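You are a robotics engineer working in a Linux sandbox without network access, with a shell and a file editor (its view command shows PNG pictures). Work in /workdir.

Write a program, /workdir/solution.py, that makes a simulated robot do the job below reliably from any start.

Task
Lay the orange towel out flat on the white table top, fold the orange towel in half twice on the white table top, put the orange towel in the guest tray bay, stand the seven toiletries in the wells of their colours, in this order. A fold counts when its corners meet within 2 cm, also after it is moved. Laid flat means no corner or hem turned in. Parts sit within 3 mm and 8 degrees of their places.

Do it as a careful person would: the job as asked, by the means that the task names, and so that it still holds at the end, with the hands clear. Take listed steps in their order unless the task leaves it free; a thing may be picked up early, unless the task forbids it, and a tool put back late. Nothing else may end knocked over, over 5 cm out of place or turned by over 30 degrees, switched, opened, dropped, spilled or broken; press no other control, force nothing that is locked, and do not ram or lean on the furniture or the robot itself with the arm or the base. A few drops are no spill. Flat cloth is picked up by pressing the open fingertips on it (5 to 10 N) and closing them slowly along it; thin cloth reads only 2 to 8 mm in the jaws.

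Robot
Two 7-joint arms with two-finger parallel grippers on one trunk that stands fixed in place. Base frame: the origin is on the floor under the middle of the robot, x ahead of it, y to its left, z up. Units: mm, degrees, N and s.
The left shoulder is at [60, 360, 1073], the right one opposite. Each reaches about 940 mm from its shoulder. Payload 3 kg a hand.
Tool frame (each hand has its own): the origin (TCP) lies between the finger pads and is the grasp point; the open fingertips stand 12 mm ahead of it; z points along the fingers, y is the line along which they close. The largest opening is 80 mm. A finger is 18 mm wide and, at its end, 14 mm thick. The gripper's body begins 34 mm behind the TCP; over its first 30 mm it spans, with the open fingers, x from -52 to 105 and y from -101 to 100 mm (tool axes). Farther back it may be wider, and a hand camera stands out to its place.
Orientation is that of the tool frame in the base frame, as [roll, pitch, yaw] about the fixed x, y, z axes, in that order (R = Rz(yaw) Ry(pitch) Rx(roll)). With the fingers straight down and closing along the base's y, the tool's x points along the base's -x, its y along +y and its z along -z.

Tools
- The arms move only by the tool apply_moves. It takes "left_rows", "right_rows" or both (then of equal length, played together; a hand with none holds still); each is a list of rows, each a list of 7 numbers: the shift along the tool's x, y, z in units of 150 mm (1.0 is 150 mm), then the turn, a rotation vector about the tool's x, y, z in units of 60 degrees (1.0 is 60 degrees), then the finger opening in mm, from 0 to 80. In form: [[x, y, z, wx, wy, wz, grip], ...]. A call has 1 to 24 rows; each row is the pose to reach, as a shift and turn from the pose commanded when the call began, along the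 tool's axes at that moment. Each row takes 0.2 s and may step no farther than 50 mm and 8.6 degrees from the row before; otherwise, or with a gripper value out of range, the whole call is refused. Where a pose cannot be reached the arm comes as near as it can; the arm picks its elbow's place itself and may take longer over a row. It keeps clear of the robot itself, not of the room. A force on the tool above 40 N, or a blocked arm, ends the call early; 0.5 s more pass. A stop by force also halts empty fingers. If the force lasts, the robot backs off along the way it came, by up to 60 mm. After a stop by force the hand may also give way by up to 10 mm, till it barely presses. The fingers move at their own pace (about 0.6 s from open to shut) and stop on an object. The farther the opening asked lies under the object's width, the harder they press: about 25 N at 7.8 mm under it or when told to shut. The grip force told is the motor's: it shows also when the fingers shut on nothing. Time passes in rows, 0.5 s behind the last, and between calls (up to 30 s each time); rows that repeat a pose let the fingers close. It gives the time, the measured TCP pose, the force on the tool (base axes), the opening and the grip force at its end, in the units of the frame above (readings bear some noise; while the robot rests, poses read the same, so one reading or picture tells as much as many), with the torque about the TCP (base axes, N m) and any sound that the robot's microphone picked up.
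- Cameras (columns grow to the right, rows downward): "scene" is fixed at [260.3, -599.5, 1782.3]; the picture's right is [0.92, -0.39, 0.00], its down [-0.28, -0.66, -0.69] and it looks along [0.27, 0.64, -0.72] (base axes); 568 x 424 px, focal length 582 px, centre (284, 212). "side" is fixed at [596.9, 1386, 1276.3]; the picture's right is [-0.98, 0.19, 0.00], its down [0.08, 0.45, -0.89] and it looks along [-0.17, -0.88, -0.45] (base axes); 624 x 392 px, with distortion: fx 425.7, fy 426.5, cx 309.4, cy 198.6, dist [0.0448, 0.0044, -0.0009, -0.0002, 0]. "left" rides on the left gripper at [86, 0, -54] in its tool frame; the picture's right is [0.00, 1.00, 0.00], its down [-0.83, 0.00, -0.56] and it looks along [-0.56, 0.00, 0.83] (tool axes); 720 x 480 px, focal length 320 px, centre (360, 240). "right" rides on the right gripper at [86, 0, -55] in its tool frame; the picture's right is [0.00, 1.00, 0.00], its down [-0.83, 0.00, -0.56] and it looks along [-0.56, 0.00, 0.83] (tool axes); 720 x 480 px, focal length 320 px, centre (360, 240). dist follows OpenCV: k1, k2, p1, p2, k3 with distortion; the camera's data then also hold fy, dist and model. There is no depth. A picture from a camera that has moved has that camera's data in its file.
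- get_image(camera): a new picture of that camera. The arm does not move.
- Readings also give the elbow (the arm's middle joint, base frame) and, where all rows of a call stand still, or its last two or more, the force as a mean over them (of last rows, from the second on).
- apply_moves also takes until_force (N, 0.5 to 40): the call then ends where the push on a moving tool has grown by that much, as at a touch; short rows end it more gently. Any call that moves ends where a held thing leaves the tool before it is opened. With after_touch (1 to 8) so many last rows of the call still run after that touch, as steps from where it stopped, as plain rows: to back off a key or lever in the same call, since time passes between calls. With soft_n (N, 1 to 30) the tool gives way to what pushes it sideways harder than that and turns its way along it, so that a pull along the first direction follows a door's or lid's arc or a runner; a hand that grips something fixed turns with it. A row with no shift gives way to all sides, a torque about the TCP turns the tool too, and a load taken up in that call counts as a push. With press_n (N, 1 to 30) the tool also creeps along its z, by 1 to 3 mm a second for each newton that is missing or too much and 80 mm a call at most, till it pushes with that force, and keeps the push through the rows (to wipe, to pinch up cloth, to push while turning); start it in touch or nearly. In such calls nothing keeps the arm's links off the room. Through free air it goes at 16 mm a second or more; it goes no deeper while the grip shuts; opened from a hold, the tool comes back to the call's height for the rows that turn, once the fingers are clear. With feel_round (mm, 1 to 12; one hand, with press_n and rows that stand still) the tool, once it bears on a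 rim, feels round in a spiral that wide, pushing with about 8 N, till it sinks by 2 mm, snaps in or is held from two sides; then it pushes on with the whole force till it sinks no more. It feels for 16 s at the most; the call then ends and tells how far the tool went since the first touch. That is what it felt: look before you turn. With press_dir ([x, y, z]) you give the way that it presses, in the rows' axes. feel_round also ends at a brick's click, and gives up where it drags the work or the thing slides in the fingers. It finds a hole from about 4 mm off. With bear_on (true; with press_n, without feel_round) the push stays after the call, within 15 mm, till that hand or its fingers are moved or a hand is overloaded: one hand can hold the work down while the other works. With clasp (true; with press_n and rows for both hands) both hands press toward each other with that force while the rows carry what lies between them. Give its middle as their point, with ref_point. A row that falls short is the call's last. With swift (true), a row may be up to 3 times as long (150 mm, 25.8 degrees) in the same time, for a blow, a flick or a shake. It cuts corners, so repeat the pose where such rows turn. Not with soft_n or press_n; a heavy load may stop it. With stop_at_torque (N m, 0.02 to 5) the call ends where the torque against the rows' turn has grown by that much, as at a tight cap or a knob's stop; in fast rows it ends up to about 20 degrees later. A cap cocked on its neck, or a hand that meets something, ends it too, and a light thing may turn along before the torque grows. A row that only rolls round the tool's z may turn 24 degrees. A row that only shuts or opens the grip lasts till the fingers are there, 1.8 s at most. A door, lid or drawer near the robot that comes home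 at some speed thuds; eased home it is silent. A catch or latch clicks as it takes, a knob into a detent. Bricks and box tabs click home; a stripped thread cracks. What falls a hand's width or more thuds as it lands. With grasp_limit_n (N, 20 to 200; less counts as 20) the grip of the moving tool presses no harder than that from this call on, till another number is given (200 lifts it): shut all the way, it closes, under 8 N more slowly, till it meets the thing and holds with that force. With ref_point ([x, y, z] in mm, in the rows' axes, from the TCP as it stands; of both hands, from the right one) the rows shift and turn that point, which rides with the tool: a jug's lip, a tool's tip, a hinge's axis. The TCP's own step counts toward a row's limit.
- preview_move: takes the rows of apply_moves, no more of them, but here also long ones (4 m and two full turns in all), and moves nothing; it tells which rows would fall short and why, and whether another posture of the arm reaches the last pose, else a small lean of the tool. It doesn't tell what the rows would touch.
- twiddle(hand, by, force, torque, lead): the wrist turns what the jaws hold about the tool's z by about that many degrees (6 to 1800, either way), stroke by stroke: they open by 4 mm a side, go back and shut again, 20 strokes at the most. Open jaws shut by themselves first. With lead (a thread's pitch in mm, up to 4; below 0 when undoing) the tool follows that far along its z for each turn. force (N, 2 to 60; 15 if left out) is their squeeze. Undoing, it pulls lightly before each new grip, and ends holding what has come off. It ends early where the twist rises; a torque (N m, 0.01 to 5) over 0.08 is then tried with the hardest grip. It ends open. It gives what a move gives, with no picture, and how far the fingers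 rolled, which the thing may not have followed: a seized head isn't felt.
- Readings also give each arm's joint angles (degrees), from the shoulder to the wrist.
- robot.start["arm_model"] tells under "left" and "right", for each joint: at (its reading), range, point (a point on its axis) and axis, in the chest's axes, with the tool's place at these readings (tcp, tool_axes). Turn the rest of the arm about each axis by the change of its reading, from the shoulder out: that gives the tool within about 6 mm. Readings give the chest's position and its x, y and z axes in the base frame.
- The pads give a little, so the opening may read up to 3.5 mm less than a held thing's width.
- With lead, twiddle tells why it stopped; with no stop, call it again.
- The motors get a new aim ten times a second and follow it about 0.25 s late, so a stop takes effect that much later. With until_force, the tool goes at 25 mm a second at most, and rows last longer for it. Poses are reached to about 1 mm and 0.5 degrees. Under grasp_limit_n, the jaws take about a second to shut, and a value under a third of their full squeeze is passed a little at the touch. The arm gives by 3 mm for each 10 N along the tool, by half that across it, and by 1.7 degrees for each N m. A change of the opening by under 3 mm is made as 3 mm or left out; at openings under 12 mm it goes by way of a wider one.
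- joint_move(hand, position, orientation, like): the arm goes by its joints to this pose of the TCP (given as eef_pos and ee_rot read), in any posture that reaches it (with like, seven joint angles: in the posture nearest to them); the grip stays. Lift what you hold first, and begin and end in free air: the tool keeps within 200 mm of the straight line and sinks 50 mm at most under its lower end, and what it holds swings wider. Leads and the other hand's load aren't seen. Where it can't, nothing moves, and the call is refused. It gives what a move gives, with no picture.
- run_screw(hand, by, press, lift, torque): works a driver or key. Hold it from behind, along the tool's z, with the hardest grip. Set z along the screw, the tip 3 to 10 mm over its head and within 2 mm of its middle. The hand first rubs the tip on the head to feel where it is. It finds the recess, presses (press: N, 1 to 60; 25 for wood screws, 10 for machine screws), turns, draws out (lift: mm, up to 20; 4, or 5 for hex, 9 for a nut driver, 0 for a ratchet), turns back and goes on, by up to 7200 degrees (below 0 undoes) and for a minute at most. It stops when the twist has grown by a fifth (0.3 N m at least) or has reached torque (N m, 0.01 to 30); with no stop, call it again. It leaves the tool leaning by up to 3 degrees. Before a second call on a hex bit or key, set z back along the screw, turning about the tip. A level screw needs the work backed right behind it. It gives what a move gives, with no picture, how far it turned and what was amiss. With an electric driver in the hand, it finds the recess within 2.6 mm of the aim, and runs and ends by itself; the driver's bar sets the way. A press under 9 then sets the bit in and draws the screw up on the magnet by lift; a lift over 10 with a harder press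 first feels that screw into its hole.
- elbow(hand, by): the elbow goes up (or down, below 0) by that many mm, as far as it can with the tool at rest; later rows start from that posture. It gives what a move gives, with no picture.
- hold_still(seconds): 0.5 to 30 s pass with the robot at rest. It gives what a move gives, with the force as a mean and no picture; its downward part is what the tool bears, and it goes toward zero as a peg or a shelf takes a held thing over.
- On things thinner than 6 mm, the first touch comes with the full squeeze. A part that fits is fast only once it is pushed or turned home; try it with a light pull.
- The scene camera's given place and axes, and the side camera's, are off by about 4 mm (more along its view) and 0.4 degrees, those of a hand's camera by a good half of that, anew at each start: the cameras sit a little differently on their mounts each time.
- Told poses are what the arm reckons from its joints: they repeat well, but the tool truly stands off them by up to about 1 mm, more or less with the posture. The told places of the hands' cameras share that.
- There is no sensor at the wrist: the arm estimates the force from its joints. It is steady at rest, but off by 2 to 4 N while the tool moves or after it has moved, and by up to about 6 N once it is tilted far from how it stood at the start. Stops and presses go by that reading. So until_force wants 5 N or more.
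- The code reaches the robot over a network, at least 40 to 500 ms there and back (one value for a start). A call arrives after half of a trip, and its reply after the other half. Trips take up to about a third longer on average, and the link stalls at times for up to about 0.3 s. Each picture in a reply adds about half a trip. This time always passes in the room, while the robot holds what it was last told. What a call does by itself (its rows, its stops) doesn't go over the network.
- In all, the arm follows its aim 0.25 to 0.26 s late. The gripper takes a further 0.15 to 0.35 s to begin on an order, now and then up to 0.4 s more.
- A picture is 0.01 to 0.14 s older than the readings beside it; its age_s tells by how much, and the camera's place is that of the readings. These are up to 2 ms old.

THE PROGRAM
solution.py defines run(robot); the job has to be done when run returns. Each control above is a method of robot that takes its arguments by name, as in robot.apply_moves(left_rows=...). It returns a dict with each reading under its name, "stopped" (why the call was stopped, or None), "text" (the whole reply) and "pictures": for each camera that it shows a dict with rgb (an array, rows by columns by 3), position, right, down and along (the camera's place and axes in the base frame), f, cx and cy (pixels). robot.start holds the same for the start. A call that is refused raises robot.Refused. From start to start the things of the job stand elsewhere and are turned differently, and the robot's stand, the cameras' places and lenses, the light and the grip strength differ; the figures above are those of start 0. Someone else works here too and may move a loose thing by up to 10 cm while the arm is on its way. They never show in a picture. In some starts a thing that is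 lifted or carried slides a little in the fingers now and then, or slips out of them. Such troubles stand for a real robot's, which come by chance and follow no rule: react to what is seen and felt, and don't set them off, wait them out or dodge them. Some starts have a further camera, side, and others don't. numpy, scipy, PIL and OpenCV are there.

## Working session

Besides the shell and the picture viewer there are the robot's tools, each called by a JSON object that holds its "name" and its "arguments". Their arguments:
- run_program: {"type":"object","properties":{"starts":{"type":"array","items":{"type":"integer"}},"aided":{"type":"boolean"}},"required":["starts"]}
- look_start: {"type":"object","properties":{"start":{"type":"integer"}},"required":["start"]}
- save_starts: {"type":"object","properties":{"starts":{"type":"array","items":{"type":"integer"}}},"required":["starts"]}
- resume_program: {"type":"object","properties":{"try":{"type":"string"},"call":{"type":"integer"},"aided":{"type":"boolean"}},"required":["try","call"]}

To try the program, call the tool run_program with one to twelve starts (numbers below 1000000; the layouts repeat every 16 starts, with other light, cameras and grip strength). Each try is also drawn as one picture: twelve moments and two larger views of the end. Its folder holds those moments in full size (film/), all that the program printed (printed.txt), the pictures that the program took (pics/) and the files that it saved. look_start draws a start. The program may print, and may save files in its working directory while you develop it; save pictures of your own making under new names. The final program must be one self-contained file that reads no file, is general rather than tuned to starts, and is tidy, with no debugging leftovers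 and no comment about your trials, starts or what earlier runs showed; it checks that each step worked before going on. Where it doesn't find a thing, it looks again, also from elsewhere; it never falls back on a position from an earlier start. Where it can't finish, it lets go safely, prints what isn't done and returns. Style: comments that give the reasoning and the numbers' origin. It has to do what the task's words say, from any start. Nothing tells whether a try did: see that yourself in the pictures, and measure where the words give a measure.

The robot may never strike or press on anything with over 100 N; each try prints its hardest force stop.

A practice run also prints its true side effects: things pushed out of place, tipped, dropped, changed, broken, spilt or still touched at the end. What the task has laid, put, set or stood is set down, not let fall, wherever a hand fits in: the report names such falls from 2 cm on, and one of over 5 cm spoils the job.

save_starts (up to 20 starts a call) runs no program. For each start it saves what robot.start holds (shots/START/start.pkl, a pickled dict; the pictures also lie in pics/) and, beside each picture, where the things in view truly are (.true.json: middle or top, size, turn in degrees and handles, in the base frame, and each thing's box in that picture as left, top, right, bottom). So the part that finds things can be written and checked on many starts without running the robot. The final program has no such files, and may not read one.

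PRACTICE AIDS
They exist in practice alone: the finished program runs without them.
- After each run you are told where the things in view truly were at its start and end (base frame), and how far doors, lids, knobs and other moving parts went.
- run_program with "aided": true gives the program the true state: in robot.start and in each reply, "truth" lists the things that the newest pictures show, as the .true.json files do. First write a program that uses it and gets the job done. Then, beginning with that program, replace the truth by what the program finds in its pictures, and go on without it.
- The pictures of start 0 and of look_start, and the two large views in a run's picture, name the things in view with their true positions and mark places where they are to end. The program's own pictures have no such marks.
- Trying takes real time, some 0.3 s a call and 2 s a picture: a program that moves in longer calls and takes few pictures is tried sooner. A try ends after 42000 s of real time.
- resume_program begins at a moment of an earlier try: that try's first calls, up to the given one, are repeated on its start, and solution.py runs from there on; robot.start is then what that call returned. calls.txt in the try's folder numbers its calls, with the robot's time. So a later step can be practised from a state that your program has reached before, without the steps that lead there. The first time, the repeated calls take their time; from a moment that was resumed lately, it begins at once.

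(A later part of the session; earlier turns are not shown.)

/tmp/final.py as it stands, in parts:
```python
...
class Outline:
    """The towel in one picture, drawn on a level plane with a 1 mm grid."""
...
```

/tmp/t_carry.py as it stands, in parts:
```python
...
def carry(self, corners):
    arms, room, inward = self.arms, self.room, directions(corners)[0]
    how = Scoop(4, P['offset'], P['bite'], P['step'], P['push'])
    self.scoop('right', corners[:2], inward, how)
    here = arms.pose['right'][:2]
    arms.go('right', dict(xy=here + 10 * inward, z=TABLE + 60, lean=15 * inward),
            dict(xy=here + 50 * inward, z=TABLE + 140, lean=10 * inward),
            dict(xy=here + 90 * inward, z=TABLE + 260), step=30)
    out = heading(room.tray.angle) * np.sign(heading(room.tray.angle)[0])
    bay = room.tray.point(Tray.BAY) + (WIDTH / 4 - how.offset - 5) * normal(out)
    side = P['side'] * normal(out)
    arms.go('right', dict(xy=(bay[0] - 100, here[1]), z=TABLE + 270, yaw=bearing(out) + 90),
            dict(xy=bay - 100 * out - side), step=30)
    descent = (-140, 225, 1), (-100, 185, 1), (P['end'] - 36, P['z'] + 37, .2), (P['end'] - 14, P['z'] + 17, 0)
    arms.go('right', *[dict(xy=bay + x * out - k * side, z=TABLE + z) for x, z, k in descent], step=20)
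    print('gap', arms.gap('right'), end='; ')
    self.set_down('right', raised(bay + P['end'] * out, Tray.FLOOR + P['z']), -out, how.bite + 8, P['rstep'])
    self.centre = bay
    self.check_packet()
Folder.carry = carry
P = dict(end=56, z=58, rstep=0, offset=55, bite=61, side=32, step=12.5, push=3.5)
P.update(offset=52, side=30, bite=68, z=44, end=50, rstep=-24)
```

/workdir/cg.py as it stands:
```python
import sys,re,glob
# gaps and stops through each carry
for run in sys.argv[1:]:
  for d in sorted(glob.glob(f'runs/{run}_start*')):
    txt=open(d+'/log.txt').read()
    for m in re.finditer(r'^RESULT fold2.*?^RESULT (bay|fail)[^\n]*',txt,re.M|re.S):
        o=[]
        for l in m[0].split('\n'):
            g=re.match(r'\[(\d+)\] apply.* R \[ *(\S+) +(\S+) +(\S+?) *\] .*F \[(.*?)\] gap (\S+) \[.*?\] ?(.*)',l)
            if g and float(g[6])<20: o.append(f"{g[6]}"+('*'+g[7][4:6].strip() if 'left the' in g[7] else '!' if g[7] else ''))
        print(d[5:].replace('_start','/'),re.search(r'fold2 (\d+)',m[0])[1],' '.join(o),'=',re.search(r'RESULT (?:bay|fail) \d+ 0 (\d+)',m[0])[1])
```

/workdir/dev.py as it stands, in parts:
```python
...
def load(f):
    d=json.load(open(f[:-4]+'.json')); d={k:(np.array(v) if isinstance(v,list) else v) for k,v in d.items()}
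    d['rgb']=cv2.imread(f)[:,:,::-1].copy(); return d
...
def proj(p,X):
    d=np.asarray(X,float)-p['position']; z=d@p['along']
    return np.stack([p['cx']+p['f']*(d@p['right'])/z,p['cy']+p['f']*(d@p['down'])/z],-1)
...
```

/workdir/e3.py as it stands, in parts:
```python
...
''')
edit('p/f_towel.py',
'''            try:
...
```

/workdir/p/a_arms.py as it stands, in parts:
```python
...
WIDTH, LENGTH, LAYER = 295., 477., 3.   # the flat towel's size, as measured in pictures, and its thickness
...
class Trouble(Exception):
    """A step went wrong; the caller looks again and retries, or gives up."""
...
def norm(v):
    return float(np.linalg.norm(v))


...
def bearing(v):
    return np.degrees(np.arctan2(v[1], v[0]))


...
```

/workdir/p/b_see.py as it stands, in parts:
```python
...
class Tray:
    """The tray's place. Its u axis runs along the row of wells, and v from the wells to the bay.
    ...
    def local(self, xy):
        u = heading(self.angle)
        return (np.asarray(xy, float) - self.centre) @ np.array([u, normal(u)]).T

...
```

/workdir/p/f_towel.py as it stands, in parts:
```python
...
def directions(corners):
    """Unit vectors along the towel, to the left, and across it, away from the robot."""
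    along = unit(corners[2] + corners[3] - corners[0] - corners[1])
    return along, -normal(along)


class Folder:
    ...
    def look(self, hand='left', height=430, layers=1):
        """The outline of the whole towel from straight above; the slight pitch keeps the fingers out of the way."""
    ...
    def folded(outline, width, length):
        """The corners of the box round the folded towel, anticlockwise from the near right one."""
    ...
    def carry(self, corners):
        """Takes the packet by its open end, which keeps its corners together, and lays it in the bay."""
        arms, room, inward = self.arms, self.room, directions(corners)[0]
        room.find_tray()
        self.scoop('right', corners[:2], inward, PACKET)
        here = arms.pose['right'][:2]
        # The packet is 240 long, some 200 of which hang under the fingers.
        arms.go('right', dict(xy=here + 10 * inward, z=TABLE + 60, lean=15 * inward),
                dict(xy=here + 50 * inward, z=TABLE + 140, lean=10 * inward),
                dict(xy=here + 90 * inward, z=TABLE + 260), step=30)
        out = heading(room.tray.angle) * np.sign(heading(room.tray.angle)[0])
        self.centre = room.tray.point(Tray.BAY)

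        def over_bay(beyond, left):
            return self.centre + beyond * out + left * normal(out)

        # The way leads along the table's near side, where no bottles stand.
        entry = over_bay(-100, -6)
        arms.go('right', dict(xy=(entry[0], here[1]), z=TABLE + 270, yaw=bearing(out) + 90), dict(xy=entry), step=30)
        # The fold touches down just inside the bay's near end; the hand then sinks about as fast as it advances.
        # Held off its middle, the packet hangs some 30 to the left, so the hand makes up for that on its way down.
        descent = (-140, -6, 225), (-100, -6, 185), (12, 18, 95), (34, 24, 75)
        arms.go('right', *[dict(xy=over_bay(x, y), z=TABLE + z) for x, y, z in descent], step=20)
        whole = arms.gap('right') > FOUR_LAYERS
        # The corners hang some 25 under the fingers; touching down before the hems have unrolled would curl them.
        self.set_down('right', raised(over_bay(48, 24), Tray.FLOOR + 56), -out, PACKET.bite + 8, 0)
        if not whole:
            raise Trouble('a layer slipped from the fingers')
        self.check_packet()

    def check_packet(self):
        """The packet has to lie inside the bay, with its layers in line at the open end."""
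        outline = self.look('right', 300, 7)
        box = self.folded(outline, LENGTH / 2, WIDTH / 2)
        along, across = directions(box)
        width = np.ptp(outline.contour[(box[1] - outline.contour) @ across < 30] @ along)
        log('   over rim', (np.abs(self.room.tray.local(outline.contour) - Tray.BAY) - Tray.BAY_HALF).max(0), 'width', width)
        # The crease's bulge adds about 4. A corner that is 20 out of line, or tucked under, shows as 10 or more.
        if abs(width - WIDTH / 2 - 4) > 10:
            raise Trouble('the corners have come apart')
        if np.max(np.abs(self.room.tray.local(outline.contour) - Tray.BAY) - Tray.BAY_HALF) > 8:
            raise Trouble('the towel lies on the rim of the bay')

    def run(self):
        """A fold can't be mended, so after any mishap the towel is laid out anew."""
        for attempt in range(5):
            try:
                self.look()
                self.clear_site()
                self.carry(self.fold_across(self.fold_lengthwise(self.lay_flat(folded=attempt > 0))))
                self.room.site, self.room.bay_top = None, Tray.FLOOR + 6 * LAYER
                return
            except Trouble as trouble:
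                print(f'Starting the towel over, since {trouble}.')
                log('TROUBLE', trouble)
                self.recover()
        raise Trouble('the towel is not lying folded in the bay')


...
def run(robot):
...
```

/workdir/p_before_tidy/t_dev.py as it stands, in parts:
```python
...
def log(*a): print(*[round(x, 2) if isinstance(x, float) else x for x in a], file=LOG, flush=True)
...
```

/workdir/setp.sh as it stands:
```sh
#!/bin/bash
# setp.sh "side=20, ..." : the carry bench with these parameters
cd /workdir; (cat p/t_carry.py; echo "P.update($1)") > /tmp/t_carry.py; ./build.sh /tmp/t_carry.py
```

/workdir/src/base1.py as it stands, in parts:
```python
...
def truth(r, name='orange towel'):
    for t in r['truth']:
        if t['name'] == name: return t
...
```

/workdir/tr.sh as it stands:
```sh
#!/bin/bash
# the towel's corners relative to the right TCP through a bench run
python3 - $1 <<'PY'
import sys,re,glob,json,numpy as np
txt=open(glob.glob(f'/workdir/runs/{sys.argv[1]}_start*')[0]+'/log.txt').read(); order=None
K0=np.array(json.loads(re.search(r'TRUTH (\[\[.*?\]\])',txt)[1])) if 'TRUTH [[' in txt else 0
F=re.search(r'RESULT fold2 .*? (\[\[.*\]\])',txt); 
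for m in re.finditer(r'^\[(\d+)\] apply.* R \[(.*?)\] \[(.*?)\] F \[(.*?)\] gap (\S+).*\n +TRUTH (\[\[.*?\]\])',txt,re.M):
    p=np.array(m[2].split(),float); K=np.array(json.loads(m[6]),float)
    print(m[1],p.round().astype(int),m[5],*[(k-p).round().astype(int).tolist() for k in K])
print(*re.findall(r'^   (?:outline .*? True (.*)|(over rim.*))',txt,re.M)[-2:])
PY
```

{"name": "run_program", "arguments": {"starts": [128,129,130,131,132,134,138,140,141,142], "aided": true}}

```text
start 128: the program ran to its end; ended at 754 s after 343 calls; force stops 0; side effects: none; picture: runs/078_start128/film.png
truly, at the start (base frame, mm): orange towel middle [484.0, 465.0, 763.0], its own corners [[431.0, 429.0, 743.0], [515.0, 356.0, 743.0], [553.0, 605.0, 744.0], [407.0, 439.0, 764.0]], 25% lying open; white table top top [565.0, 340.0, 740.0], turned -90.0 degrees; guest tray bay top [440.0, 82.0, 746.0], turned -90.0 degrees; green shampoo miniature middle [745.0, 290.0, 782.0], turned -40.0 degrees; yellow conditioner miniature middle [667.0, 104.0, 782.0], turned -113.0 degrees; blue shower gel miniature middle [776.0, 357.0, 777.0], turned -121.0 degrees; pink body lotion miniature middle [739.0, -56.0, 777.0], turned 66.0 degrees; purple bath foam miniature middle [757.0, 182.0, 785.0], turned 69.0 degrees; white hand wash miniature middle [750.0, 7.0, 779.0], turned 64.0 degrees; red face cream pot middle [652.0, -20.0, 765.0], turned -83.0 degrees
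truly, at the end (base frame, mm): orange towel middle [434.0, 81.0, 761.0], its own corners [[535.0, 163.0, 753.0], [519.0, 174.0, 749.0], [541.0, 164.0, 768.0], [541.0, 165.0, 758.0]], 25% lying open; white table top top [565.0, 340.0, 740.0], turned -90.0 degrees; guest tray bay top [440.0, 82.0, 746.0], turned -90.0 degrees; green shampoo miniature middle [575.0, -68.0, 788.0], turned 89.0 degrees; yellow conditioner miniature middle [530.0, -69.0, 788.0], turned -114.0 degrees; blue shower gel miniature middle [484.0, -68.0, 783.0], turned -161.0 degrees; pink body lotion miniature middle [441.0, -68.0, 783.0], turned -25.0 degrees; purple bath foam miniature middle [394.0, -67.0, 790.0], turned 19.0 degrees; white hand wash miniature middle [350.0, -68.0, 785.0], turned 104.0 degrees; red face cream pot middle [305.0, -68.0, 771.0], turned -73.0 degrees

start 129: the program ran to its end; ended at 1207 s after 450 calls; force stops 0; side effects: none; picture: runs/078_start129/film.png
truly, at the start (base frame, mm): orange towel middle [577.0, 56.0, 762.0], its own corners [[526.0, 19.0, 743.0], [616.0, -50.0, 744.0], [628.0, 205.0, 744.0], [507.0, 12.0, 760.0]], 25% lying open; white table top top [665.0, -60.0, 740.0], turned -90.0 degrees; guest tray bay top [540.0, -318.0, 746.0], turned -90.0 degrees; green shampoo miniature middle [824.0, -285.0, 782.0], turned -127.0 degrees; yellow conditioner miniature middle [835.0, -74.0, 782.0], turned 84.0 degrees; blue shower gel miniature middle [728.0, -164.0, 777.0], turned 76.0 degrees; pink body lotion miniature middle [848.0, -455.0, 777.0], turned 170.0 degrees; purple bath foam miniature middle [841.0, -349.0, 785.0], turned -29.0 degrees; white hand wash miniature middle [888.0, -296.0, 779.0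], turned -32.0 degrees; red face cream pot middle [749.0, -223.0, 765.0], turned 104.0 degrees; bamboo guest tray middle [540.0, -350.0, 753.0], turned -90.0 degrees; hand towel middle [932.0, -105.0, 965.0], its own corners [[937.0, -246.0, 828.0], [944.0, 35.0, 835.0], [924.0, 27.0, 853.0], [924.0, -244.0, 859.0]], 8% lying open
truly, at the end (base frame, mm): orange towel middle [531.0, -319.0, 759.0], its own corners [[649.0, -256.0, 756.0], [653.0, -249.0, 750.0], [642.0, -244.0, 772.0], [643.0, -252.0, 764.0]], 27% lying open; white table top top [665.0, -60.0, 740.0], turned -90.0 degrees; guest tray bay top [539.0, -316.0, 746.0], turned -89.0 degrees; green shampoo miniature middle [676.0, -465.0, 788.0], turned -116.0 degrees; yellow conditioner miniature middle [631.0, -465.0, 788.0], turned 43.0 degrees; blue shower gel miniature middle [586.0, -466.0, 783.0], turned 107.0 degrees; pink body lotion miniature middle [541.0, -466.0, 783.0], turned 141.0 degrees; purple bath foam miniature middle [495.0, -466.0, 790.0], turned 11.0 degrees; white hand wash miniature middle [451.0, -466.0, 785.0], turned -12.0 degrees; red face cream pot middle [406.0, -467.0, 771.0], turned 103.0 degrees; folded pyjama top middle [587.0, 693.0, 771.0], turned -89.0 degrees; folded pyjama top middle [590.0, 698.0, 750.0], turned -91.0 degrees

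start 130: the program ran to its end; ended at 756 s after 310 calls; force stops 0; side effects: none; picture: runs/078_start130/film.png
truly, at the start (base frame, mm): orange towel middle [484.0, 142.0, 763.0], its own corners [[437.0, 98.0, 743.0], [525.0, 34.0, 745.0], [534.0, 290.0, 744.0], [413.0, 103.0, 769.0]], 25% lying open; white table top top [565.0, 40.0, 740.0], turned -90.0 degrees; guest tray bay top [440.0, -218.0, 746.0], turned -90.0 degrees; green shampoo miniature middle [712.0, 6.0, 782.0], turned -133.0 degrees; yellow conditioner miniature middle [801.0, -186.0, 782.0], turned 49.0 degrees; blue shower gel miniature middle [690.0, -220.0, 777.0], turned 156.0 degrees; pink body lotion miniature middle [605.0, -490.0, 777.0], turned 99.0 degrees; purple bath foam miniature middle [830.0, -397.0, 785.0], turned -3.0 degrees; white hand wash miniature middle [547.0, -37.0, 779.0], turned -98.0 degrees; red face cream pot middle [719.0, -88.0, 765.0], turned -110.0 degrees; bamboo guest tray middle [440.0, -250.0, 753.0], turned -90.0 degrees; hand towel middle [832.0, -6.0, 965.0], its own corners [[837.0, -146.0, 828.0], [844.0, 135.0, 835.0], [824.0, 127.0, 853.0], [824.0, -144.0, 859.0]], 8% lying open
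truly, at the end (base frame, mm): orange towel middle [444.0, -216.0, 760.0], its own corners [[556.0, -148.0, 755.0], [554.0, -138.0, 749.0], [554.0, -147.0, 772.0], [556.0, -153.0, 764.0]], 25% lying open; white table top top [565.0, 40.0, 740.0], turned -90.0 degrees; guest tray bay top [440.0, -218.0, 746.0], turned -90.0 degrees; green shampoo miniature middle [575.0, -368.0, 788.0], turned -134.0 degrees; yellow conditioner miniature middle [530.0, -367.0, 788.0], turned 80.0 degrees; blue shower gel miniature middle [484.0, -367.0, 783.0], turned -164.0 degrees; pink body lotion miniature middle [440.0, -368.0, 783.0], turned 99.0 degrees; purple bath foam miniature middle [394.0, -368.0, 790.0], turned 47.0 degrees; white hand wash miniature middle [350.0, -367.0, 785.0], turned -118.0 degrees; red face cream pot middle [305.0, -368.0, 771.0], turned 129.0 degrees; folded pyjama top middle [487.0, 793.0, 771.0], turned -89.0 degrees; folded pyjama top middle [490.0, 798.0, 750.0], turned -91.0 degrees

start 131: the program ran to its end; ended at 549 s after 246 calls; force stops 0; side effects: none; picture: runs/078_start131/film.png
truly, at the start (base frame, mm): orange towel middle [516.0, 137.0, 760.0], its own corners [[472.0, 92.0, 743.0], [566.0, 33.0, 743.0], [570.0, 287.0, 744.0], [370.0, 145.0, 743.0]], 28% lying open; white table top top [665.0, -60.0, 740.0], turned -90.0 degrees; guest tray bay top [540.0, -318.0, 746.0], turned -90.0 degrees; green shampoo miniature middle [726.0, -159.0, 782.0], turned -86.0 degrees; yellow conditioner miniature middle [851.0, -420.0, 782.0], turned 165.0 degrees; blue shower gel miniature middle [803.0, -509.0, 777.0], turned 176.0 degrees; pink body lotion miniature middle [779.0, -267.0, 777.0],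 turned 24.0 degrees; purple bath foam miniature middle [597.0, -134.0, 785.0], turned -25.0 degrees; white hand wash miniature middle [806.0, 4.0, 779.0], turned 126.0 degrees; red face cream pot middle [760.0, -108.0, 765.0], turned -13.0 degrees; bamboo guest tray middle [540.0, -350.0, 753.0], turned -90.0 degrees
truly, at the end (base frame, mm): orange towel middle [539.0, -314.0, 758.0], its own corners [[653.0, -241.0, 754.0], [649.0, -236.0, 749.0], [650.0, -240.0, 771.0], [656.0, -242.0, 760.0]], 25% lying open; white table top top [665.0, -60.0, 740.0], turned -90.0 degrees; guest tray bay top [540.0, -318.0, 746.0], turned -90.0 degrees; green shampoo miniature middle [675.0, -468.0, 788.0], turned -98.0 degrees; yellow conditioner miniature middle [631.0, -468.0, 788.0], turned 125.0 degrees; blue shower gel miniature middle [585.0, -467.0, 783.0], turned -153.0 degrees; pink body lotion miniature middle [540.0, -468.0, 783.0], turned 34.0 degrees; purple bath foam miniature middle [495.0, -468.0, 790.0], turned -27.0 degrees; white hand wash miniature middle [451.0, -467.0, 785.0], turned 166.0 degrees; red face cream pot middle [405.0, -467.0, 771.0], turned -24.0 degrees; folded pyjama top middle [587.0, 693.0, 771.0], turned -89.0 degrees; folded pyjama top middle [590.0, 697.0, 750.0], turned -91.0 degrees

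start 132: the program ran to its end; ended at 779 s after 353 calls; force stops 0; side effects: none; picture: runs/078_start132/film.png
truly, at the start (base frame, mm): orange towel middle [546.0, 115.0, 761.0], its own corners [[492.0, 69.0, 743.0], [594.0, 17.0, 743.0], [601.0, 267.0, 744.0], [427.0, 85.0, 743.0]], 27% lying open; white table top top [615.0, -10.0, 740.0], turned -90.0 degrees; guest tray bay top [490.0, -268.0, 746.0], turned -90.0 degrees; green shampoo miniature middle [695.0, -14.0, 782.0], turned -179.0 degrees; yellow conditioner miniature middle [671.0, -111.0, 782.0], turned 55.0 degrees; blue shower gel miniature middle [787.0, -310.0, 777.0], turned 160.0 degrees; pink body lotion miniature middle [589.0, -523.0, 777.0], turned 6.0 degrees; purple bath foam miniature middle [720.0, 46.0, 785.0], turned 2.0 degrees; white hand wash miniature middle [787.0, 59.0, 779.0], turned -153.0 degrees; red face cream pot middle [775.0, -203.0, 765.0], turned -80.0 degrees; bamboo guest tray middle [490.0, -300.0, 753.0], turned -90.0 degrees; hand towel middle [882.0, -56.0, 965.0], its own corners [[887.0, -196.0, 828.0], [894.0, 85.0, 835.0], [874.0, 77.0, 853.0], [874.0, -194.0, 859.0]], 8% lying open
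truly, at the end (base frame, mm): orange towel middle [486.0, -268.0, 759.0], its own corners [[596.0, -188.0, 755.0], [594.0, -187.0, 749.0], [591.0, -190.0, 771.0], [605.0, -192.0, 760.0]], 26% lying open; white table top top [615.0, -10.0, 740.0], turned -90.0 degrees; guest tray bay top [490.0, -268.0, 746.0], turned -90.0 degrees; green shampoo miniature middle [624.0, -417.0, 788.0], turned 161.0 degrees; yellow conditioner miniature middle [580.0, -418.0, 788.0], turned 95.0 degrees; blue shower gel miniature middle [535.0, -417.0, 783.0], turned 160.0 degrees; pink body lotion miniature middle [490.0, -417.0, 783.0], turned 6.0 degrees; purple bath foam miniature middle [445.0, -417.0, 790.0], turned 135.0 degrees; white hand wash miniature middle [400.0, -419.0, 785.0], turned -114.0 degrees; red face cream pot middle [356.0, -419.0, 771.0], turned 49.0 degrees; folded pyjama top middle [537.0, 743.0, 771.0], turned -89.0 degrees; folded pyjama top middle [540.0, 748.0, 750.0], turned -91.0 degrees

start 134: the program ran to its end; ended at 495 s after 221 calls; force stops 0; side effects: none; picture: runs/078_start134/film.png
truly, at the start (base frame, mm): orange towel middle [567.0, 155.0, 758.0], its own corners [[503.0, 119.0, 743.0], [579.0, 35.0, 743.0], [664.0, 288.0, 744.0], [428.0, 244.0, 744.0]], 32% lying open; white table top top [665.0, -60.0, 740.0], turned -90.0 degrees; guest tray bay top [540.0, -318.0, 746.0], turned -90.0 degrees; green shampoo miniature middle [929.0, -421.0, 782.0], turned -33.0 degrees; yellow conditioner miniature middle [826.0, -351.0, 782.0], turned 142.0 degrees; blue shower gel miniature middle [820.0, -219.0, 777.0], turned -80.0 degrees; pink body lotion miniature middle [745.0, -366.0, 777.0], turned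 168.0 degrees; purple bath foam miniature middle [738.0, -484.0, 785.0], turned -38.0 degrees; white hand wash miniature middle [706.0, -134.0, 779.0], turned -15.0 degrees; red face cream pot middle [831.0, -423.0, 765.0], turned 140.0 degrees; bamboo guest tray middle [540.0, -350.0, 753.0], turned -90.0 degrees; hand towel middle [932.0, -105.0, 965.0], its own corners [[937.0, -246.0, 828.0], [944.0, 35.0, 835.0], [924.0, 27.0, 853.0], [924.0, -244.0, 859.0]], 8% lying open
truly, at the end (base frame, mm): orange towel middle [535.0, -314.0, 760.0], its own corners [[656.0, -242.0, 749.0], [653.0, -247.0, 756.0], [649.0, -249.0, 764.0], [646.0, -241.0, 773.0]], 26% lying open; white table top top [665.0, -60.0, 740.0], turned -90.0 degrees; guest tray bay top [540.0, -318.0, 746.0], turned -90.0 degrees; green shampoo miniature middle [676.0, -467.0, 788.0], turned 67.0 degrees; yellow conditioner miniature middle [630.0, -468.0, 788.0], turned 142.0 degrees; blue shower gel miniature middle [586.0, -468.0, 783.0], turned -40.0 degrees; pink body lotion miniature middle [541.0, -468.0, 783.0], turned 138.0 degrees; purple bath foam miniature middle [495.0, -468.0, 790.0], turned 3.0 degrees; white hand wash miniature middle [451.0, -468.0, 785.0], turned 26.0 degrees; red face cream pot middle [406.0, -468.0, 771.0], turned 139.0 degrees; folded pyjama top middle [587.0, 693.0, 771.0], turned -89.0 degrees; folded pyjama top middle [590.0, 698.0, 750.0], turned -91.0 degrees

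start 138: the program ran to its end; ended at 517 s after 246 calls; force stops 0; side effects: none; picture: runs/078_start138/film.png
truly, at the start (base frame, mm): orange towel middle [689.0, 70.0, 762.0], its own corners [[625.0, 47.0, 743.0], [682.0, -41.0, 744.0], [805.0, 195.0, 744.0], [581.0, 97.0, 763.0]], 27% lying open; white table top top [715.0, -60.0, 740.0], turned -90.0 degrees; guest tray bay top [590.0, -318.0, 746.0], turned -90.0 degrees; green shampoo miniature middle [793.0, -366.0, 782.0], turned -135.0 degrees; yellow conditioner miniature middle [883.0, -309.0, 782.0], turned 124.0 degrees; blue shower gel miniature middle [889.0, -125.0, 777.0], turned 74.0 degrees; pink body lotion miniature middle [838.0, -206.0, 777.0], turned -99.0 degrees; purple bath foam miniature middle [856.0, -440.0, 785.0], turned -33.0 degrees; white hand wash miniature middle [716.0, -174.0, 779.0], turned -153.0 degrees; red face cream pot middle [788.0, -58.0, 765.0], turned 176.0 degrees
truly, at the end (base frame, mm): orange towel middle [587.0, -315.0, 758.0], its own corners [[697.0, -236.0, 755.0], [694.0, -230.0, 749.0], [691.0, -237.0, 773.0], [700.0, -235.0, 760.0]], 26% lying open; white table top top [715.0, -60.0, 740.0], turned -90.0 degrees; guest tray bay top [590.0, -318.0, 746.0], turned -90.0 degrees; green shampoo miniature middle [724.0, -468.0, 788.0], turned -135.0 degrees; yellow conditioner miniature middle [680.0, -468.0, 788.0], turned 134.0 degrees; blue shower gel miniature middle [636.0, -468.0, 783.0], turned -6.0 degrees; pink body lotion miniature middle [589.0, -468.0, 783.0], turned -69.0 degrees; purple bath foam miniature middle [545.0, -468.0, 790.0], turned 27.0 degrees; white hand wash miniature middle [501.0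, -467.0, 785.0], turned -153.0 degrees; red face cream pot middle [455.0, -467.0, 771.0], turned 179.0 degrees; folded pyjama top middle [637.0, 693.0, 771.0], turned -89.0 degrees; folded pyjama top middle [640.0, 697.0, 750.0], turned -91.0 degrees

start 140: the program ran to its end; ended at 596 s after 256 calls; force stops 0; side effects: none; picture: runs/078_start140/film.png
truly, at the start (base frame, mm): orange towel middle [539.0, 75.0, 762.0], its own corners [[493.0, 35.0, 743.0], [581.0, -29.0, 745.0], [590.0, 216.0, 744.0], [442.0, 21.0, 763.0]], 25% lying open; white table top top [665.0, -60.0, 740.0], turned -90.0 degrees; guest tray bay top [540.0, -318.0, 746.0], turned -90.0 degrees; green shampoo miniature middle [674.0, -573.0, 782.0], turned 14.0 degrees; yellow conditioner miniature middle [757.0, -154.0, 782.0], turned 55.0 degrees; blue shower gel miniature middle [686.0, -147.0, 777.0], turned -107.0 degrees; pink body lotion miniature middle [743.0, -497.0, 777.0], turned 142.0 degrees; purple bath foam miniature middle [905.0, -315.0, 785.0], turned 106.0 degrees; white hand wash miniature middle [944.0, -400.0, 779.0], turned -50.0 degrees; red face cream pot middle [791.0, -253.0, 765.0], turned -125.0 degrees; bamboo guest tray middle [540.0, -350.0, 753.0], turned -90.0 degrees; hand towel middle [932.0, -105.0, 965.0], its own corners [[937.0, -246.0, 828.0], [944.0, 35.0, 835.0], [924.0, 27.0, 853.0], [924.0, -244.0, 859.0]], 8% lying open
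truly, at the end (base frame, mm): orange towel middle [534.0, -314.0, 759.0], its own corners [[634.0, -228.0, 755.0], [636.0, -225.0, 749.0], [639.0, -236.0, 771.0], [646.0, -234.0, 759.0]], 26% lying open; white table top top [665.0, -60.0, 740.0], turned -90.0 degrees; guest tray bay top [540.0, -318.0, 746.0], turned -90.0 degrees; green shampoo miniature middle [676.0, -468.0, 788.0], turned 64.0 degrees; yellow conditioner miniature middle [630.0, -467.0, 788.0], turned 55.0 degrees; blue shower gel miniature middle [586.0, -468.0, 783.0], turned -67.0 degrees; pink body lotion miniature middle [540.0, -467.0, 783.0], turned 143.0 degrees; purple bath foam miniature middle [496.0, -469.0, 790.0], turned 116.0 degrees; white hand wash miniature middle [450.0, -468.0, 785.0], turned 41.0 degrees; red face cream pot middle [404.0, -468.0, 771.0], turned -104.0 degrees; folded pyjama top middle [587.0, 693.0, 771.0], turned -89.0 degrees; folded pyjama top middle [590.0, 698.0, 750.0], turned -91.0 degrees

start 141: the program ran to its end; ended at 636 s after 280 calls; force stops 0; side effects: none; picture: runs/078_start141/film.png
truly, at the start (base frame, mm): orange towel middle [437.0, 68.0, 761.0], its own corners [[392.0, 23.0, 743.0], [488.0, -34.0, 743.0], [491.0, 212.0, 743.0], [302.0, 36.0, 743.0]], 26% lying open; white table top top [565.0, -60.0, 740.0], turned -90.0 degrees; guest tray bay top [440.0, -318.0, 746.0], turned -90.0 degrees; green shampoo miniature middle [531.0, -156.0, 782.0], turned -26.0 degrees; yellow conditioner miniature middle [736.0, -282.0, 782.0], turned 133.0 degrees; blue shower gel miniature middle [674.0, -188.0, 777.0], turned -104.0 degrees; pink body lotion miniature middle [644.0, -401.0, 777.0], turned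 -47.0 degrees; purple bath foam miniature middle [639.0, -243.0, 785.0], turned -13.0 degrees; white hand wash miniature middle [827.0, -464.0, 779.0], turned 36.0 degrees; red face cream pot middle [671.0, -117.0, 765.0], turned 155.0 degrees; bamboo guest tray middle [440.0, -350.0, 753.0], turned -90.0 degrees; hand towel middle [832.0, -106.0, 965.0], its own corners [[837.0, -246.0, 828.0], [844.0, 34.0, 835.0], [824.0, 26.0, 853.0], [824.0, -244.0, 859.0]], 8% lying open
truly, at the end (base frame, mm): orange towel middle [437.0, -314.0, 761.0], its own corners [[547.0, -237.0, 751.0], [531.0, -229.0, 749.0], [549.0, -237.0, 769.0], [548.0, -235.0, 760.0]], 26% lying open; white table top top [565.0, -60.0, 740.0], turned -90.0 degrees; guest tray bay top [440.0, -318.0, 746.0], turned -90.0 degrees; green shampoo miniature middle [575.0, -468.0, 788.0], turned 14.0 degrees; yellow conditioner miniature middle [530.0, -468.0, 788.0], turned 134.0 degrees; blue shower gel miniature middle [485.0, -468.0, 783.0], turned -64.0 degrees; pink body lotion miniature middle [441.0, -467.0, 783.0], turned -46.0 degrees; purple bath foam miniature middle [395.0, -468.0, 790.0], turned -67.0 degrees; white hand wash miniature middle [350.0, -468.0, 785.0], turned -41.0 degrees; red face cream pot middle [305.0, -467.0, 771.0], turned -64.0 degrees; folded pyjama top middle [487.0, 693.0, 771.0], turned -89.0 degrees; folded pyjama top middle [490.0, 697.0, 750.0], turned -91.0 degrees; bamboo guest tray middle [440.0, -350.0, 753.0], turned -90.0 degrees

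start 142: the program ran to its end; ended at 585 s after 252 calls; force stops 0; side effects: none; picture: runs/078_start142/film.png
truly, at the start (base frame, mm): orange towel middle [461.0, 124.0, 762.0], its own corners [[398.0, 102.0, 743.0], [449.0, 6.0, 746.0], [574.0, 244.0, 744.0], [373.0, 146.0, 753.0]], 26% lying open; white table top top [565.0, -10.0, 740.0], turned -90.0 degrees; guest tray bay top [440.0, -268.0, 746.0], turned -90.0 degrees; green shampoo miniature middle [760.0, -66.0, 782.0], turned 88.0 degrees; yellow conditioner miniature middle [741.0, -126.0, 782.0], turned 91.0 degrees; blue shower gel miniature middle [643.0, -218.0, 777.0], turned 143.0 degrees; pink body lotion miniature middle [821.0, -288.0, 777.0], turned 35.0 degrees; purple bath foam miniature middle [754.0, -478.0, 785.0], turned 65.0 degrees; white hand wash miniature middle [696.0, -399.0, 779.0], turned -58.0 degrees; red face cream pot middle [679.0, -484.0, 765.0], turned 37.0 degrees; hand towel middle [832.0, -56.0, 965.0], its own corners [[837.0, -196.0, 828.0], [844.0, 84.0, 835.0], [824.0, 76.0, 853.0], [824.0, -194.0, 859.0]], 8% lying open; bamboo guest tray middle [440.0, -300.0, 753.0], turned -90.0 degrees
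truly, at the end (base frame, mm): orange towel middle [432.0, -264.0, 759.0], its own corners [[539.0, -181.0, 755.0], [535.0, -178.0, 749.0], [543.0, -187.0, 771.0], [542.0, -188.0, 761.0]], 26% lying open; white table top top [565.0, -10.0, 740.0], turned -90.0 degrees; guest tray bay top [440.0, -268.0, 746.0], turned -90.0 degrees; green shampoo miniature middle [576.0, -418.0, 788.0], turned -132.0 degrees; yellow conditioner miniature middle [529.0, -418.0, 788.0], turned 111.0 degrees; blue shower gel miniature middle [485.0, -418.0, 783.0], turned 133.0 degrees; pink body lotion miniature middle [441.0, -418.0, 783.0], turned 27.0 degrees; purple bath foam miniature middle [396.0, -419.0, 790.0], turned -155.0 degrees; white hand wash miniature middle [351.0, -418.0, 785.0], turned -108.0 degrees; red face cream pot middle [305.0, -418.0, 771.0], turned 146.0 degrees; folded pyjama top middle [487.0, 743.0, 771.0], turned -89.0 degrees; folded pyjama top middle [490.0, 747.0, 750.0], turned -91.0 degrees
```

```bash
cd /workdir; python3 st.py 078 | cut -c1-260; python3 cg.py 078; grep -h "width" runs/078_start*/log.txt | cut -c13-60 | tr '\n' ';'
```

```text
078/128 flat@109 f1@131 R(-3 +2) L(+2 -12) | fold2@147 (+1 -3)(+0 +2)(+0 -3) =5 | bay@163 (+16 +11)(+22 +9)(+22 +10) =24 gap 14.1 19.5
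      / a bottle slipped in the fingers / the green bottle is not where it was
078/129 flat@207 f1@225 R(+0 +6) L(-3 -20) | fold2@241 (+3 -6)(+4 -12)(+8 -11) =14 | bay@257 (-7 -4)(-3 -10)(+5 -11) =14 gap 13.2 0.0
      / the fingers missed the towel / no clear way to grasp the pink bottle / no clear way to grasp the white bottle / a bottle slipped in the fingers / a bottle slipped in the fingers / the white bottle is not where it was
078/130 flat@129 f1@151 R(+1 +3) L(+2 -11) | fold2@168 (+3 -3)(-2 -3)(-4 -8) =9 | bay@184 (-10 +2)(-15 +2)(-9 +0) =15 gap 13.4 12.2
078/131 flat@89 f1@107 R(-2 +1) L(+2 -12) | fold2@124 (+0 -1)(-4 +3)(-5 -2) =6 | bay@140 (-5 +4)(-6 +7)(-4 +1) =9 gap 13.6 11.6
      / the fingers missed the towel
078/132 flat@112 f1@130 R(+0 +0) L(+7 -12) | fold2@146 (+3 +0)(+0 +6)(-3 -2) =9 | bay@163 (-1 +2)(-5 +11)(-3 -3) =14 gap 12.7 19.5
      / a bottle slipped in the fingers / a bottle slipped in the fingers / the purple bottle is not where it was
078/134 flat@53 f1@71 R(+1 +3) L(-3 -17) | fold2@88 (+1 -3)(-2 -10)(+2 -9) =10 | bay@105 (-5 -3)(-7 -7)(+1 -10) =10 gap 13.7 12.2
078/138 flat@76 f1@94 R(-3 +2) L(+7 -13) | fold2@110 (-2 -1)(-2 +3)(-9 -5) =11 | bay@127 (-6 +4)(-5 +7)(-7 -2) =9 gap 14.1 12.2
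078/140 flat@81 f1@99 R(-3 +2) L(+5 -11) | fold2@115 (+1 -3)(-7 +5)(-11 -3) =12 | bay@131 (-3 -2)(-9 +10)(-11 +3) =13 gap 13.3 11.7
078/141 flat@89 f1@107 R(-4 +0) L(+4 -14) | fold2@123 (+0 +0)(+0 +1)(-2 -2) =4 | bay@142 (-8 +16)(-6 +17)(-8 +18) =20 gap 14.8 12.6
      / a bottle slipped in the fingers / a bottle slipped in the fingers
078/142 flat@78 f1@96 R(-4 +2) L(+3 -18) | fold2@112 (-1 -2)(-8 -5)(-12 -3) =12 | bay@128 (-4 +4)(-11 +7)(-10 +8) =13 gap 12.6 11.1
078/128 147 14.1 13.2 12.5 12.5 12.5 = 24
078/129 241 13.2 12.7 12.2 12.2 12.2 12.2 = 14
078/130 168 13.4 13.0 12.5 12.5 12.2 12.2 = 15
078/131 124 13.6 12.2 11.6 11.6 11.6 11.6 = 9
078/132 146 12.7 12.0 11.6 11.6 11.6 11.6 = 14
078/134 88 13.7 12.2 12.2 12.2 12.2 12.2 = 10
078/138 110 14.1 12.9 12.2 12.2 12.2 12.2 = 9
078/140 115 13.3 12.5 11.7 11.7 11.7 11.7 = 13
078/141 123 14.8 13.3 12.6 12.6 12.6 12.6 = 20
078/142 112 12.6 12.0 11.4 11.4 11.1 11.1 = 13
[-32.  -17.1] width 156.02;[-29.4 -18.8] width 154.96;[-31.8 -21.9] width 152.35;[-33.1 -19.2] width 152.04;[-30.2 -17.6] width 151.84;[-33.7 -18.1] width 153.17;[-30.4 -18.4] width 150.35;[-29.6 -16.6] width 154.68;[-34.6 -16.8] width 151.75;[-28.2 -18.8] width 154.52;
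```

```bash
cd /workdir && python3 - <<'EOF'
s=open('p/t_carry.py').read()
s=s.replace("""    self.centre = bay
    self.check_packet()
""","""    self.centre = bay
    self.check_packet()
    K = np.array(SPY[0].truth['orange towel']['own_corners'], float).mean(0)[:2]
    for h, pitch in ((150, 50), (160, 35)):
        arms.look('right', K + [0, (h - 12) * np.tan(np.radians(pitch))], h, pitch, -90)
""")
open('p/t_carry.py','w').write(s)
EOF
./setp.sh "offset=52, side=30, bite=68"; ./tr.sh 078_start141 2>/dev/null | head -0; awk '/RESULT fold2/{f=1} f&&/TRUTH \[\[|apply/{print} /RESULT bay/{exit}' runs/078_start128/log.txt | cut -c1-130
```

```text
[148] apply 1s t=352.5  R [ 437.3   48.3 1138.1] [180. -22. 180.] F [ 2.4  1.8 -0.9] gap 77.6 [40 10  2 95 14 92 41] 
[150] apply 2s t=356.3  R [489.8 248.1 889.2] [172.  -0. 179.] F [ 1.6  1.9 -2.7] gap 77.6 [53 43  2 83  5 47 52] 
[152] apply 3s t=358.5  R [485.8 249.6 767.9] [172.  -0. 179.] F [0.4 2.7 5.7] gap 77.3 [53 56  2 80  5 38 52] 
[153] apply 18s t=362.9  R [486.4 273.3 763.5] [165.   0. 179.] F [ 2.7 -0.6  2.9] gap 22.5 [51 58  5 79  7 31 49] row 17 (right h
     TRUTH [[525, 248, 767], [518, 242, 749], [526, 256, 797], [521, 244, 770]] 0.24 797.0
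[154] apply 3s t=363.7  R [486.4 274.1 761.4] [165.   0. 179.] F [ 1.4 -1.   7.2] gap 22.8 [51 58  5 79  7 31 49] 
     TRUTH [[525, 249, 765], [518, 243, 747], [526, 257, 795], [522, 245, 768]] 0.24 795.0
[155] apply 10s t=365.6  R [486.8 278.4 763.4] [165.   0. 179.] F [1.1 4.  9.9] gap 14.1 [51 59  6 78  7 32 49] 
     TRUTH [[524, 256, 768], [520, 252, 752], [525, 275, 805], [521, 251, 771]] 0.23 805.0
[156] apply 14s t=368.2  R [487.5 365.8 997.2] [165.   9. 178.] F [ 0.8  0.4 -3.8] gap 13.2 [60 54  0 52  0 56 61] 
     TRUTH [[524, 344, 1006], [522, 340, 989], [523, 361, 1042], [521, 339, 1008]] 0.09 1042.0
[157] apply 24s t=372.7  R [ 338.6   76.1 1009. ] [-180.    0.  -90.] F [ 0.2  1.8 -1.6] gap 12.5 [ 41  -1  17 130   0  51 -33] 
     TRUTH [[358, 115, 1011], [365, 111, 996], [338, 115, 1046], [361, 112, 1014]] 0.08 1046.0
[158] apply 22s t=376.8  R [472.7 106.3 813.3] [180.  -0. -90.] F [ 0.8  0.1 -2.5] gap 12.5 [ 40  35   9 110  -9  36 -36] 
     TRUTH [[491, 146, 813], [496, 142, 796], [472, 145, 850], [495, 143, 817]] 0.21 850.0
[159] apply 5s t=377.7  R [492.3 106.1 812.4] [180.  -0. -90.] F [ 0.7 -0.7 -1.6] gap 12.5 [ 38  37   9 107  -9  37 -37] 
     TRUTH [[511, 145, 812], [516, 142, 795], [492, 145, 849], [515, 142, 816]] 0.21 849.0
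[160] apply 7s t=379.5  R [521.1 106.3 812.1] [180.  -0. -90.] F [ 1.9  0.3 -3.3] gap 67.8 [ 37  40   9 102  -9  40 -39] 
     TRUTH [[535, 163, 753], [519, 174, 749], [541, 164, 768], [541, 165, 758]] 0.25 786.0
[161] apply 1s t=380.9  R [520.8 106.4 897.1] [180.  -0. -90.] F [ 2.   0.7 -3.1] gap 67.8 [ 36  31  11 102  -7  48 -40] 
[162] apply 2s t=385.4  R [491.3  82.7 951.6] [-180.  -26. -180.] F [ 2.7  2.7 -1.7] gap 78.7 [38 31  3 90 16 79 35] 
```

{"name": "resume_program", "arguments": {"try": "059_start124", "call": 146, "aided": true}}

```text
start 124: the program ran to its end; ended at 435 s after 21 calls; force stops 0; side effects: none; picture: runs/079_start124/film.png
truly, at the start (base frame, mm): orange towel middle [539.0, 75.0, 762.0], its own corners [[493.0, 35.0, 743.0], [581.0, -29.0, 745.0], [590.0, 216.0, 744.0], [442.0, 21.0, 763.0]], 25% lying open; white table top top [665.0, -60.0, 740.0], turned -90.0 degrees; guest tray bay top [540.0, -318.0, 746.0], turned -90.0 degrees; green shampoo miniature middle [674.0, -573.0, 782.0], turned 14.0 degrees; yellow conditioner miniature middle [757.0, -154.0, 782.0], turned 55.0 degrees; blue shower gel miniature middle [686.0, -147.0, 777.0], turned -107.0 degrees; pink body lotion miniature middle [743.0, -497.0, 777.0], turned 142.0 degrees; purple bath foam miniature middle [905.0, -315.0, 785.0], turned 106.0 degrees; white hand wash miniature middle [944.0, -400.0, 779.0], turned -50.0 degrees; red face cream pot middle [791.0, -253.0, 765.0], turned -125.0 degrees; hand towel middle [932.0, -105.0, 965.0], its own corners [[937.0, -246.0, 828.0], [944.0, 35.0, 835.0], [924.0, 27.0, 853.0], [924.0, -244.0, 859.0]], 8% lying open
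truly, at the end (base frame, mm): orange towel middle [551.0, -324.0, 759.0], its own corners [[660.0, -245.0, 768.0], [665.0, -247.0, 760.0], [661.0, -246.0, 754.0], [652.0, -240.0, 749.0]], 26% lying open; guest tray bay top [540.0, -318.0, 746.0], turned -90.0 degrees; green shampoo miniature middle [674.0, -573.0, 782.0], turned 14.0 degrees; yellow conditioner miniature middle [757.0, -154.0, 782.0], turned 55.0 degrees; blue shower gel miniature middle [686.0, -147.0, 777.0], turned -107.0 degrees; pink body lotion miniature middle [743.0, -497.0, 777.0], turned 142.0 degrees; purple bath foam miniature middle [905.0, -315.0, 785.0], turned 106.0 degrees; white hand wash miniature middle [944.0, -400.0, 779.0], turned -50.0 degrees; red face cream pot middle [791.0, -253.0, 765.0], turned -125.0 degrees; bamboo guest tray middle [540.0, -350.0, 753.0], turned -90.0 degrees; hand towel middle [932.0, -105.0, 965.0], its own corners [[937.0, -246.0, 828.0], [944.0, 35.0, 835.0], [924.0, 27.0, 853.0], [924.0, -244.0, 859.0]], 8% lying open; folded pyjama top middle [587.0, 693.0, 771.0], turned -89.0 degrees; folded pyjama top middle [590.0, 698.0, 750.0], turned -91.0 degrees
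fold2 (+1 +4)(-2 +9)(-4 +0) =9; gap 12.9; bay (-6 +9)(-7 +13)(-5 +8) =15;
```

```bash
cd /workdir && cat > obl.py <<'EOF'
import sys,glob,cv2,numpy as np,re,json
from dev import *
rows=[]
for r in sys.argv[1:]:
    d=glob.glob(f'runs/{r}_start*')[0]; fs=sorted(glob.glob(d+'/pics/*.png'),key=lambda f:int(os.path.basename(f).split('_')[0]))[-2:]
    K=np.array(json.loads(re.findall(r'TRUTH (\[\[.*?\]\])',open(d+'/log.txt').read())[-1]),float); ims=[]
    for f in fs:
        p=load(f); uv=proj(p,K); c=uv.mean(0).astype(int)
        im=cv2.resize(p['rgb'][c[1]-50:c[1]+50,c[0]-60:c[0]+140,::-1],None,fx=3,fy=3,interpolation=cv2.INTER_CUBIC)
        for q in (uv-c+[60,50])*3: cv2.circle(im,tuple(q.astype(int).tolist()),2,(255,0,255),-1)
        ims.append(im)
    rows.append(np.hstack(ims))
cv2.imwrite('/tmp/v.png',np.vstack(rows))
EOF
python3 obl.py 079
```

```text
(no output)
```

View /tmp/v.png

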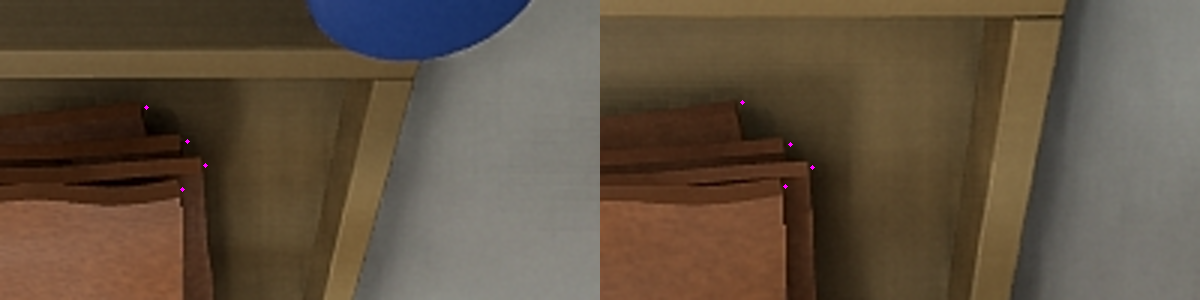

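```bash
cd /workdir && python3 - <<'EOF'
import glob,os,cv2
fs=sorted(glob.glob('runs/079_start124/pics/*.png'),key=lambda f:int(os.path.basename(f).split('_')[0]))[-2]
im=cv2.imread(fs)[170:370,330:720]; cv2.imwrite('/tmp/v.png',cv2.resize(im[::-1,::-1],None,fx=3,fy=3,interpolation=cv2.INTER_CUBIC)) if 0 else cv2.imwrite('/tmp/v.png',cv2.resize(cv2.imread(fs)[190:350,0:400][::-1,::-1],None,fx=2.8,fy=2.8,interpolation=cv2.INTER_CUBIC))
EOF
```

```text
(no output)
```

View /tmp/v.png

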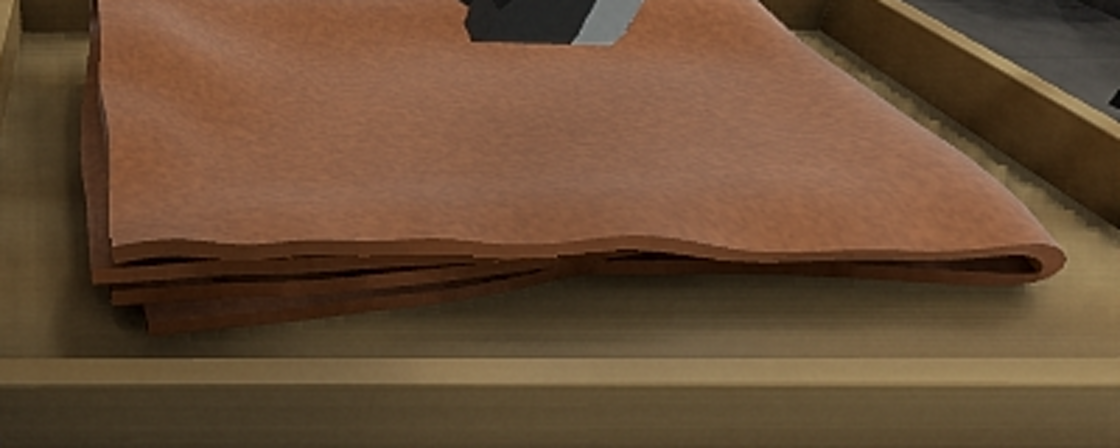

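```bash
cd /workdir && python3 - <<'EOF'
s=open('p/f_towel.py').read()
a=s.index("    def check_packet(self):"); b=s.index("    def run(self):")
s=s[:a]+'''    def check_packet(self):
        """The packet has to lie inside the bay, with its corners together."""
        outline = self.look('right', 300, 7)
        box = self.folded(outline, LENGTH / 2, WIDTH / 2)
        left, out = directions(box)
        if np.max(np.abs(self.room.tray.local(outline.contour) - Tray.BAY) - Tray.BAY_HALF) > 8:
            raise Trouble('the towel lies on the rim of the bay')
        # The crease's bulge adds 4 to the open end; a corner 20 out of line, or tucked under, changes it by over 10.
        width = np.ptp(outline.contour[(box[2] - outline.contour) @ out < 30] @ left)
        # From above, the top layer hides those that end short. From the side, their corners show as stairs.
        side_view = self.arms.look('right', box[2] + 145 * left, 175, 42, bearing(-left))
        stairs = Outline(side_view, self.room, Tray.FLOOR + LAYER).contour
        stairs = stairs[np.argsort(np.linalg.norm(stairs - box[2], axis=1))[:110]]
        lowest, longest = (stairs[np.argmax(stairs @ way)] for way in (left + .3 * out, out + .3 * left))
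        apart = norm(longest + 10 * left - lowest)      # lying higher, the longest layer seems 10 farther off
        log('   over rim', (np.abs(self.room.tray.local(outline.contour) - Tray.BAY) - Tray.BAY_HALF).max(0), 'width', width, 'apart', apart, lowest, longest)
        if abs(width - WIDTH / 2 - 4) > 10 or apart > 17:
            raise Trouble('the corners have come apart')

'''+s[b:]
s=s.replace("(12, 18, 95), (34, 24, 75)","(18, 18, 95), (40, 23, 75)").replace("over_bay(48, 24)","over_bay(54, 23)")
open('p/f_towel.py','w').write(s)
s=open('p/t_carry.py').read()
a=s.index("    K = np.array(SPY[0].truth['orange towel']['own_corners'], float).mean(0)[:2]\n    for h"); b=s.index("Folder.carry = carry")
open('p/t_carry.py','w').write(s[:a]+s[b:])
EOF
./setp.sh "offset=52, side=30, bite=68"
```

```text
(no output)
```

{"name": "resume_program", "arguments": {"try": "059_start123", "call": 115, "aided": true}}

```text
start 123: the program ran to its end; ended at 323 s after 19 calls; force stops 0; side effects: none; picture: runs/080_start123/film.png
truly, at the start (base frame, mm): orange towel middle [479.0, 156.0, 759.0], its own corners [[443.0, 102.0, 743.0], [538.0, 50.0, 747.0], [512.0, 309.0, 744.0], [312.0, 180.0, 744.0]], 33% lying open; white table top top [615.0, -60.0, 740.0], turned -90.0 degrees; guest tray bay top [490.0, -318.0, 746.0], turned -90.0 degrees; green shampoo miniature middle [599.0, -561.0, 782.0], turned 118.0 degrees; yellow conditioner miniature middle [744.0, -356.0, 782.0], turned 34.0 degrees; blue shower gel miniature middle [877.0, -425.0, 777.0], turned 70.0 degrees; pink body lotion miniature middle [846.0, -256.0, 777.0], turned -168.0 degrees; purple bath foam miniature middle [680.0, -150.0, 785.0], turned -50.0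 degrees; white hand wash miniature middle [732.0, 16.0, 779.0], turned -22.0 degrees; red face cream pot middle [699.0, -80.0, 765.0], turned 75.0 degrees
truly, at the end (base frame, mm): orange towel middle [496.0, -331.0, 763.0], its own corners [[571.0, -263.0, 749.0], [613.0, -264.0, 749.0], [613.0, -266.0, 754.0], [611.0, -254.0, 758.0]], 24% lying open; guest tray bay top [490.0, -318.0, 746.0], turned -90.0 degrees; green shampoo miniature middle [599.0, -561.0, 782.0], turned 118.0 degrees; yellow conditioner miniature middle [744.0, -356.0, 782.0], turned 34.0 degrees; blue shower gel miniature middle [877.0, -425.0, 777.0], turned 70.0 degrees; pink body lotion miniature middle [846.0, -256.0, 777.0], turned -168.0 degrees; purple bath foam miniature middle [680.0, -150.0, 785.0], turned -50.0 degrees; white hand wash miniature middle [764.0, -179.0, 779.0], turned -12.0 degrees; red face cream pot middle [794.0, -89.0, 765.0], turned 35.0 degrees; bamboo guest tray middle [490.0, -350.0, 753.0], turned -90.0 degrees; hand towel middle [882.0, -106.0, 965.0], its own corners [[887.0, -246.0, 828.0], [894.0, 34.0, 835.0], [874.0, 26.0, 853.0], [874.0, -244.0, 859.0]], 8% lying open; folded pyjama top middle [537.0, 693.0, 771.0], turned -89.0 degrees; folded pyjama top middle [540.0, 697.0, 750.0], turned -91.0 degrees
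fold2 (+1 -6)(-1 -7)(+3 -6) =7; gap 11.2; fail (-1 +42)(-3 +42)(+9 +40) =42; FAIL Trouble('the corners have come apart')
```

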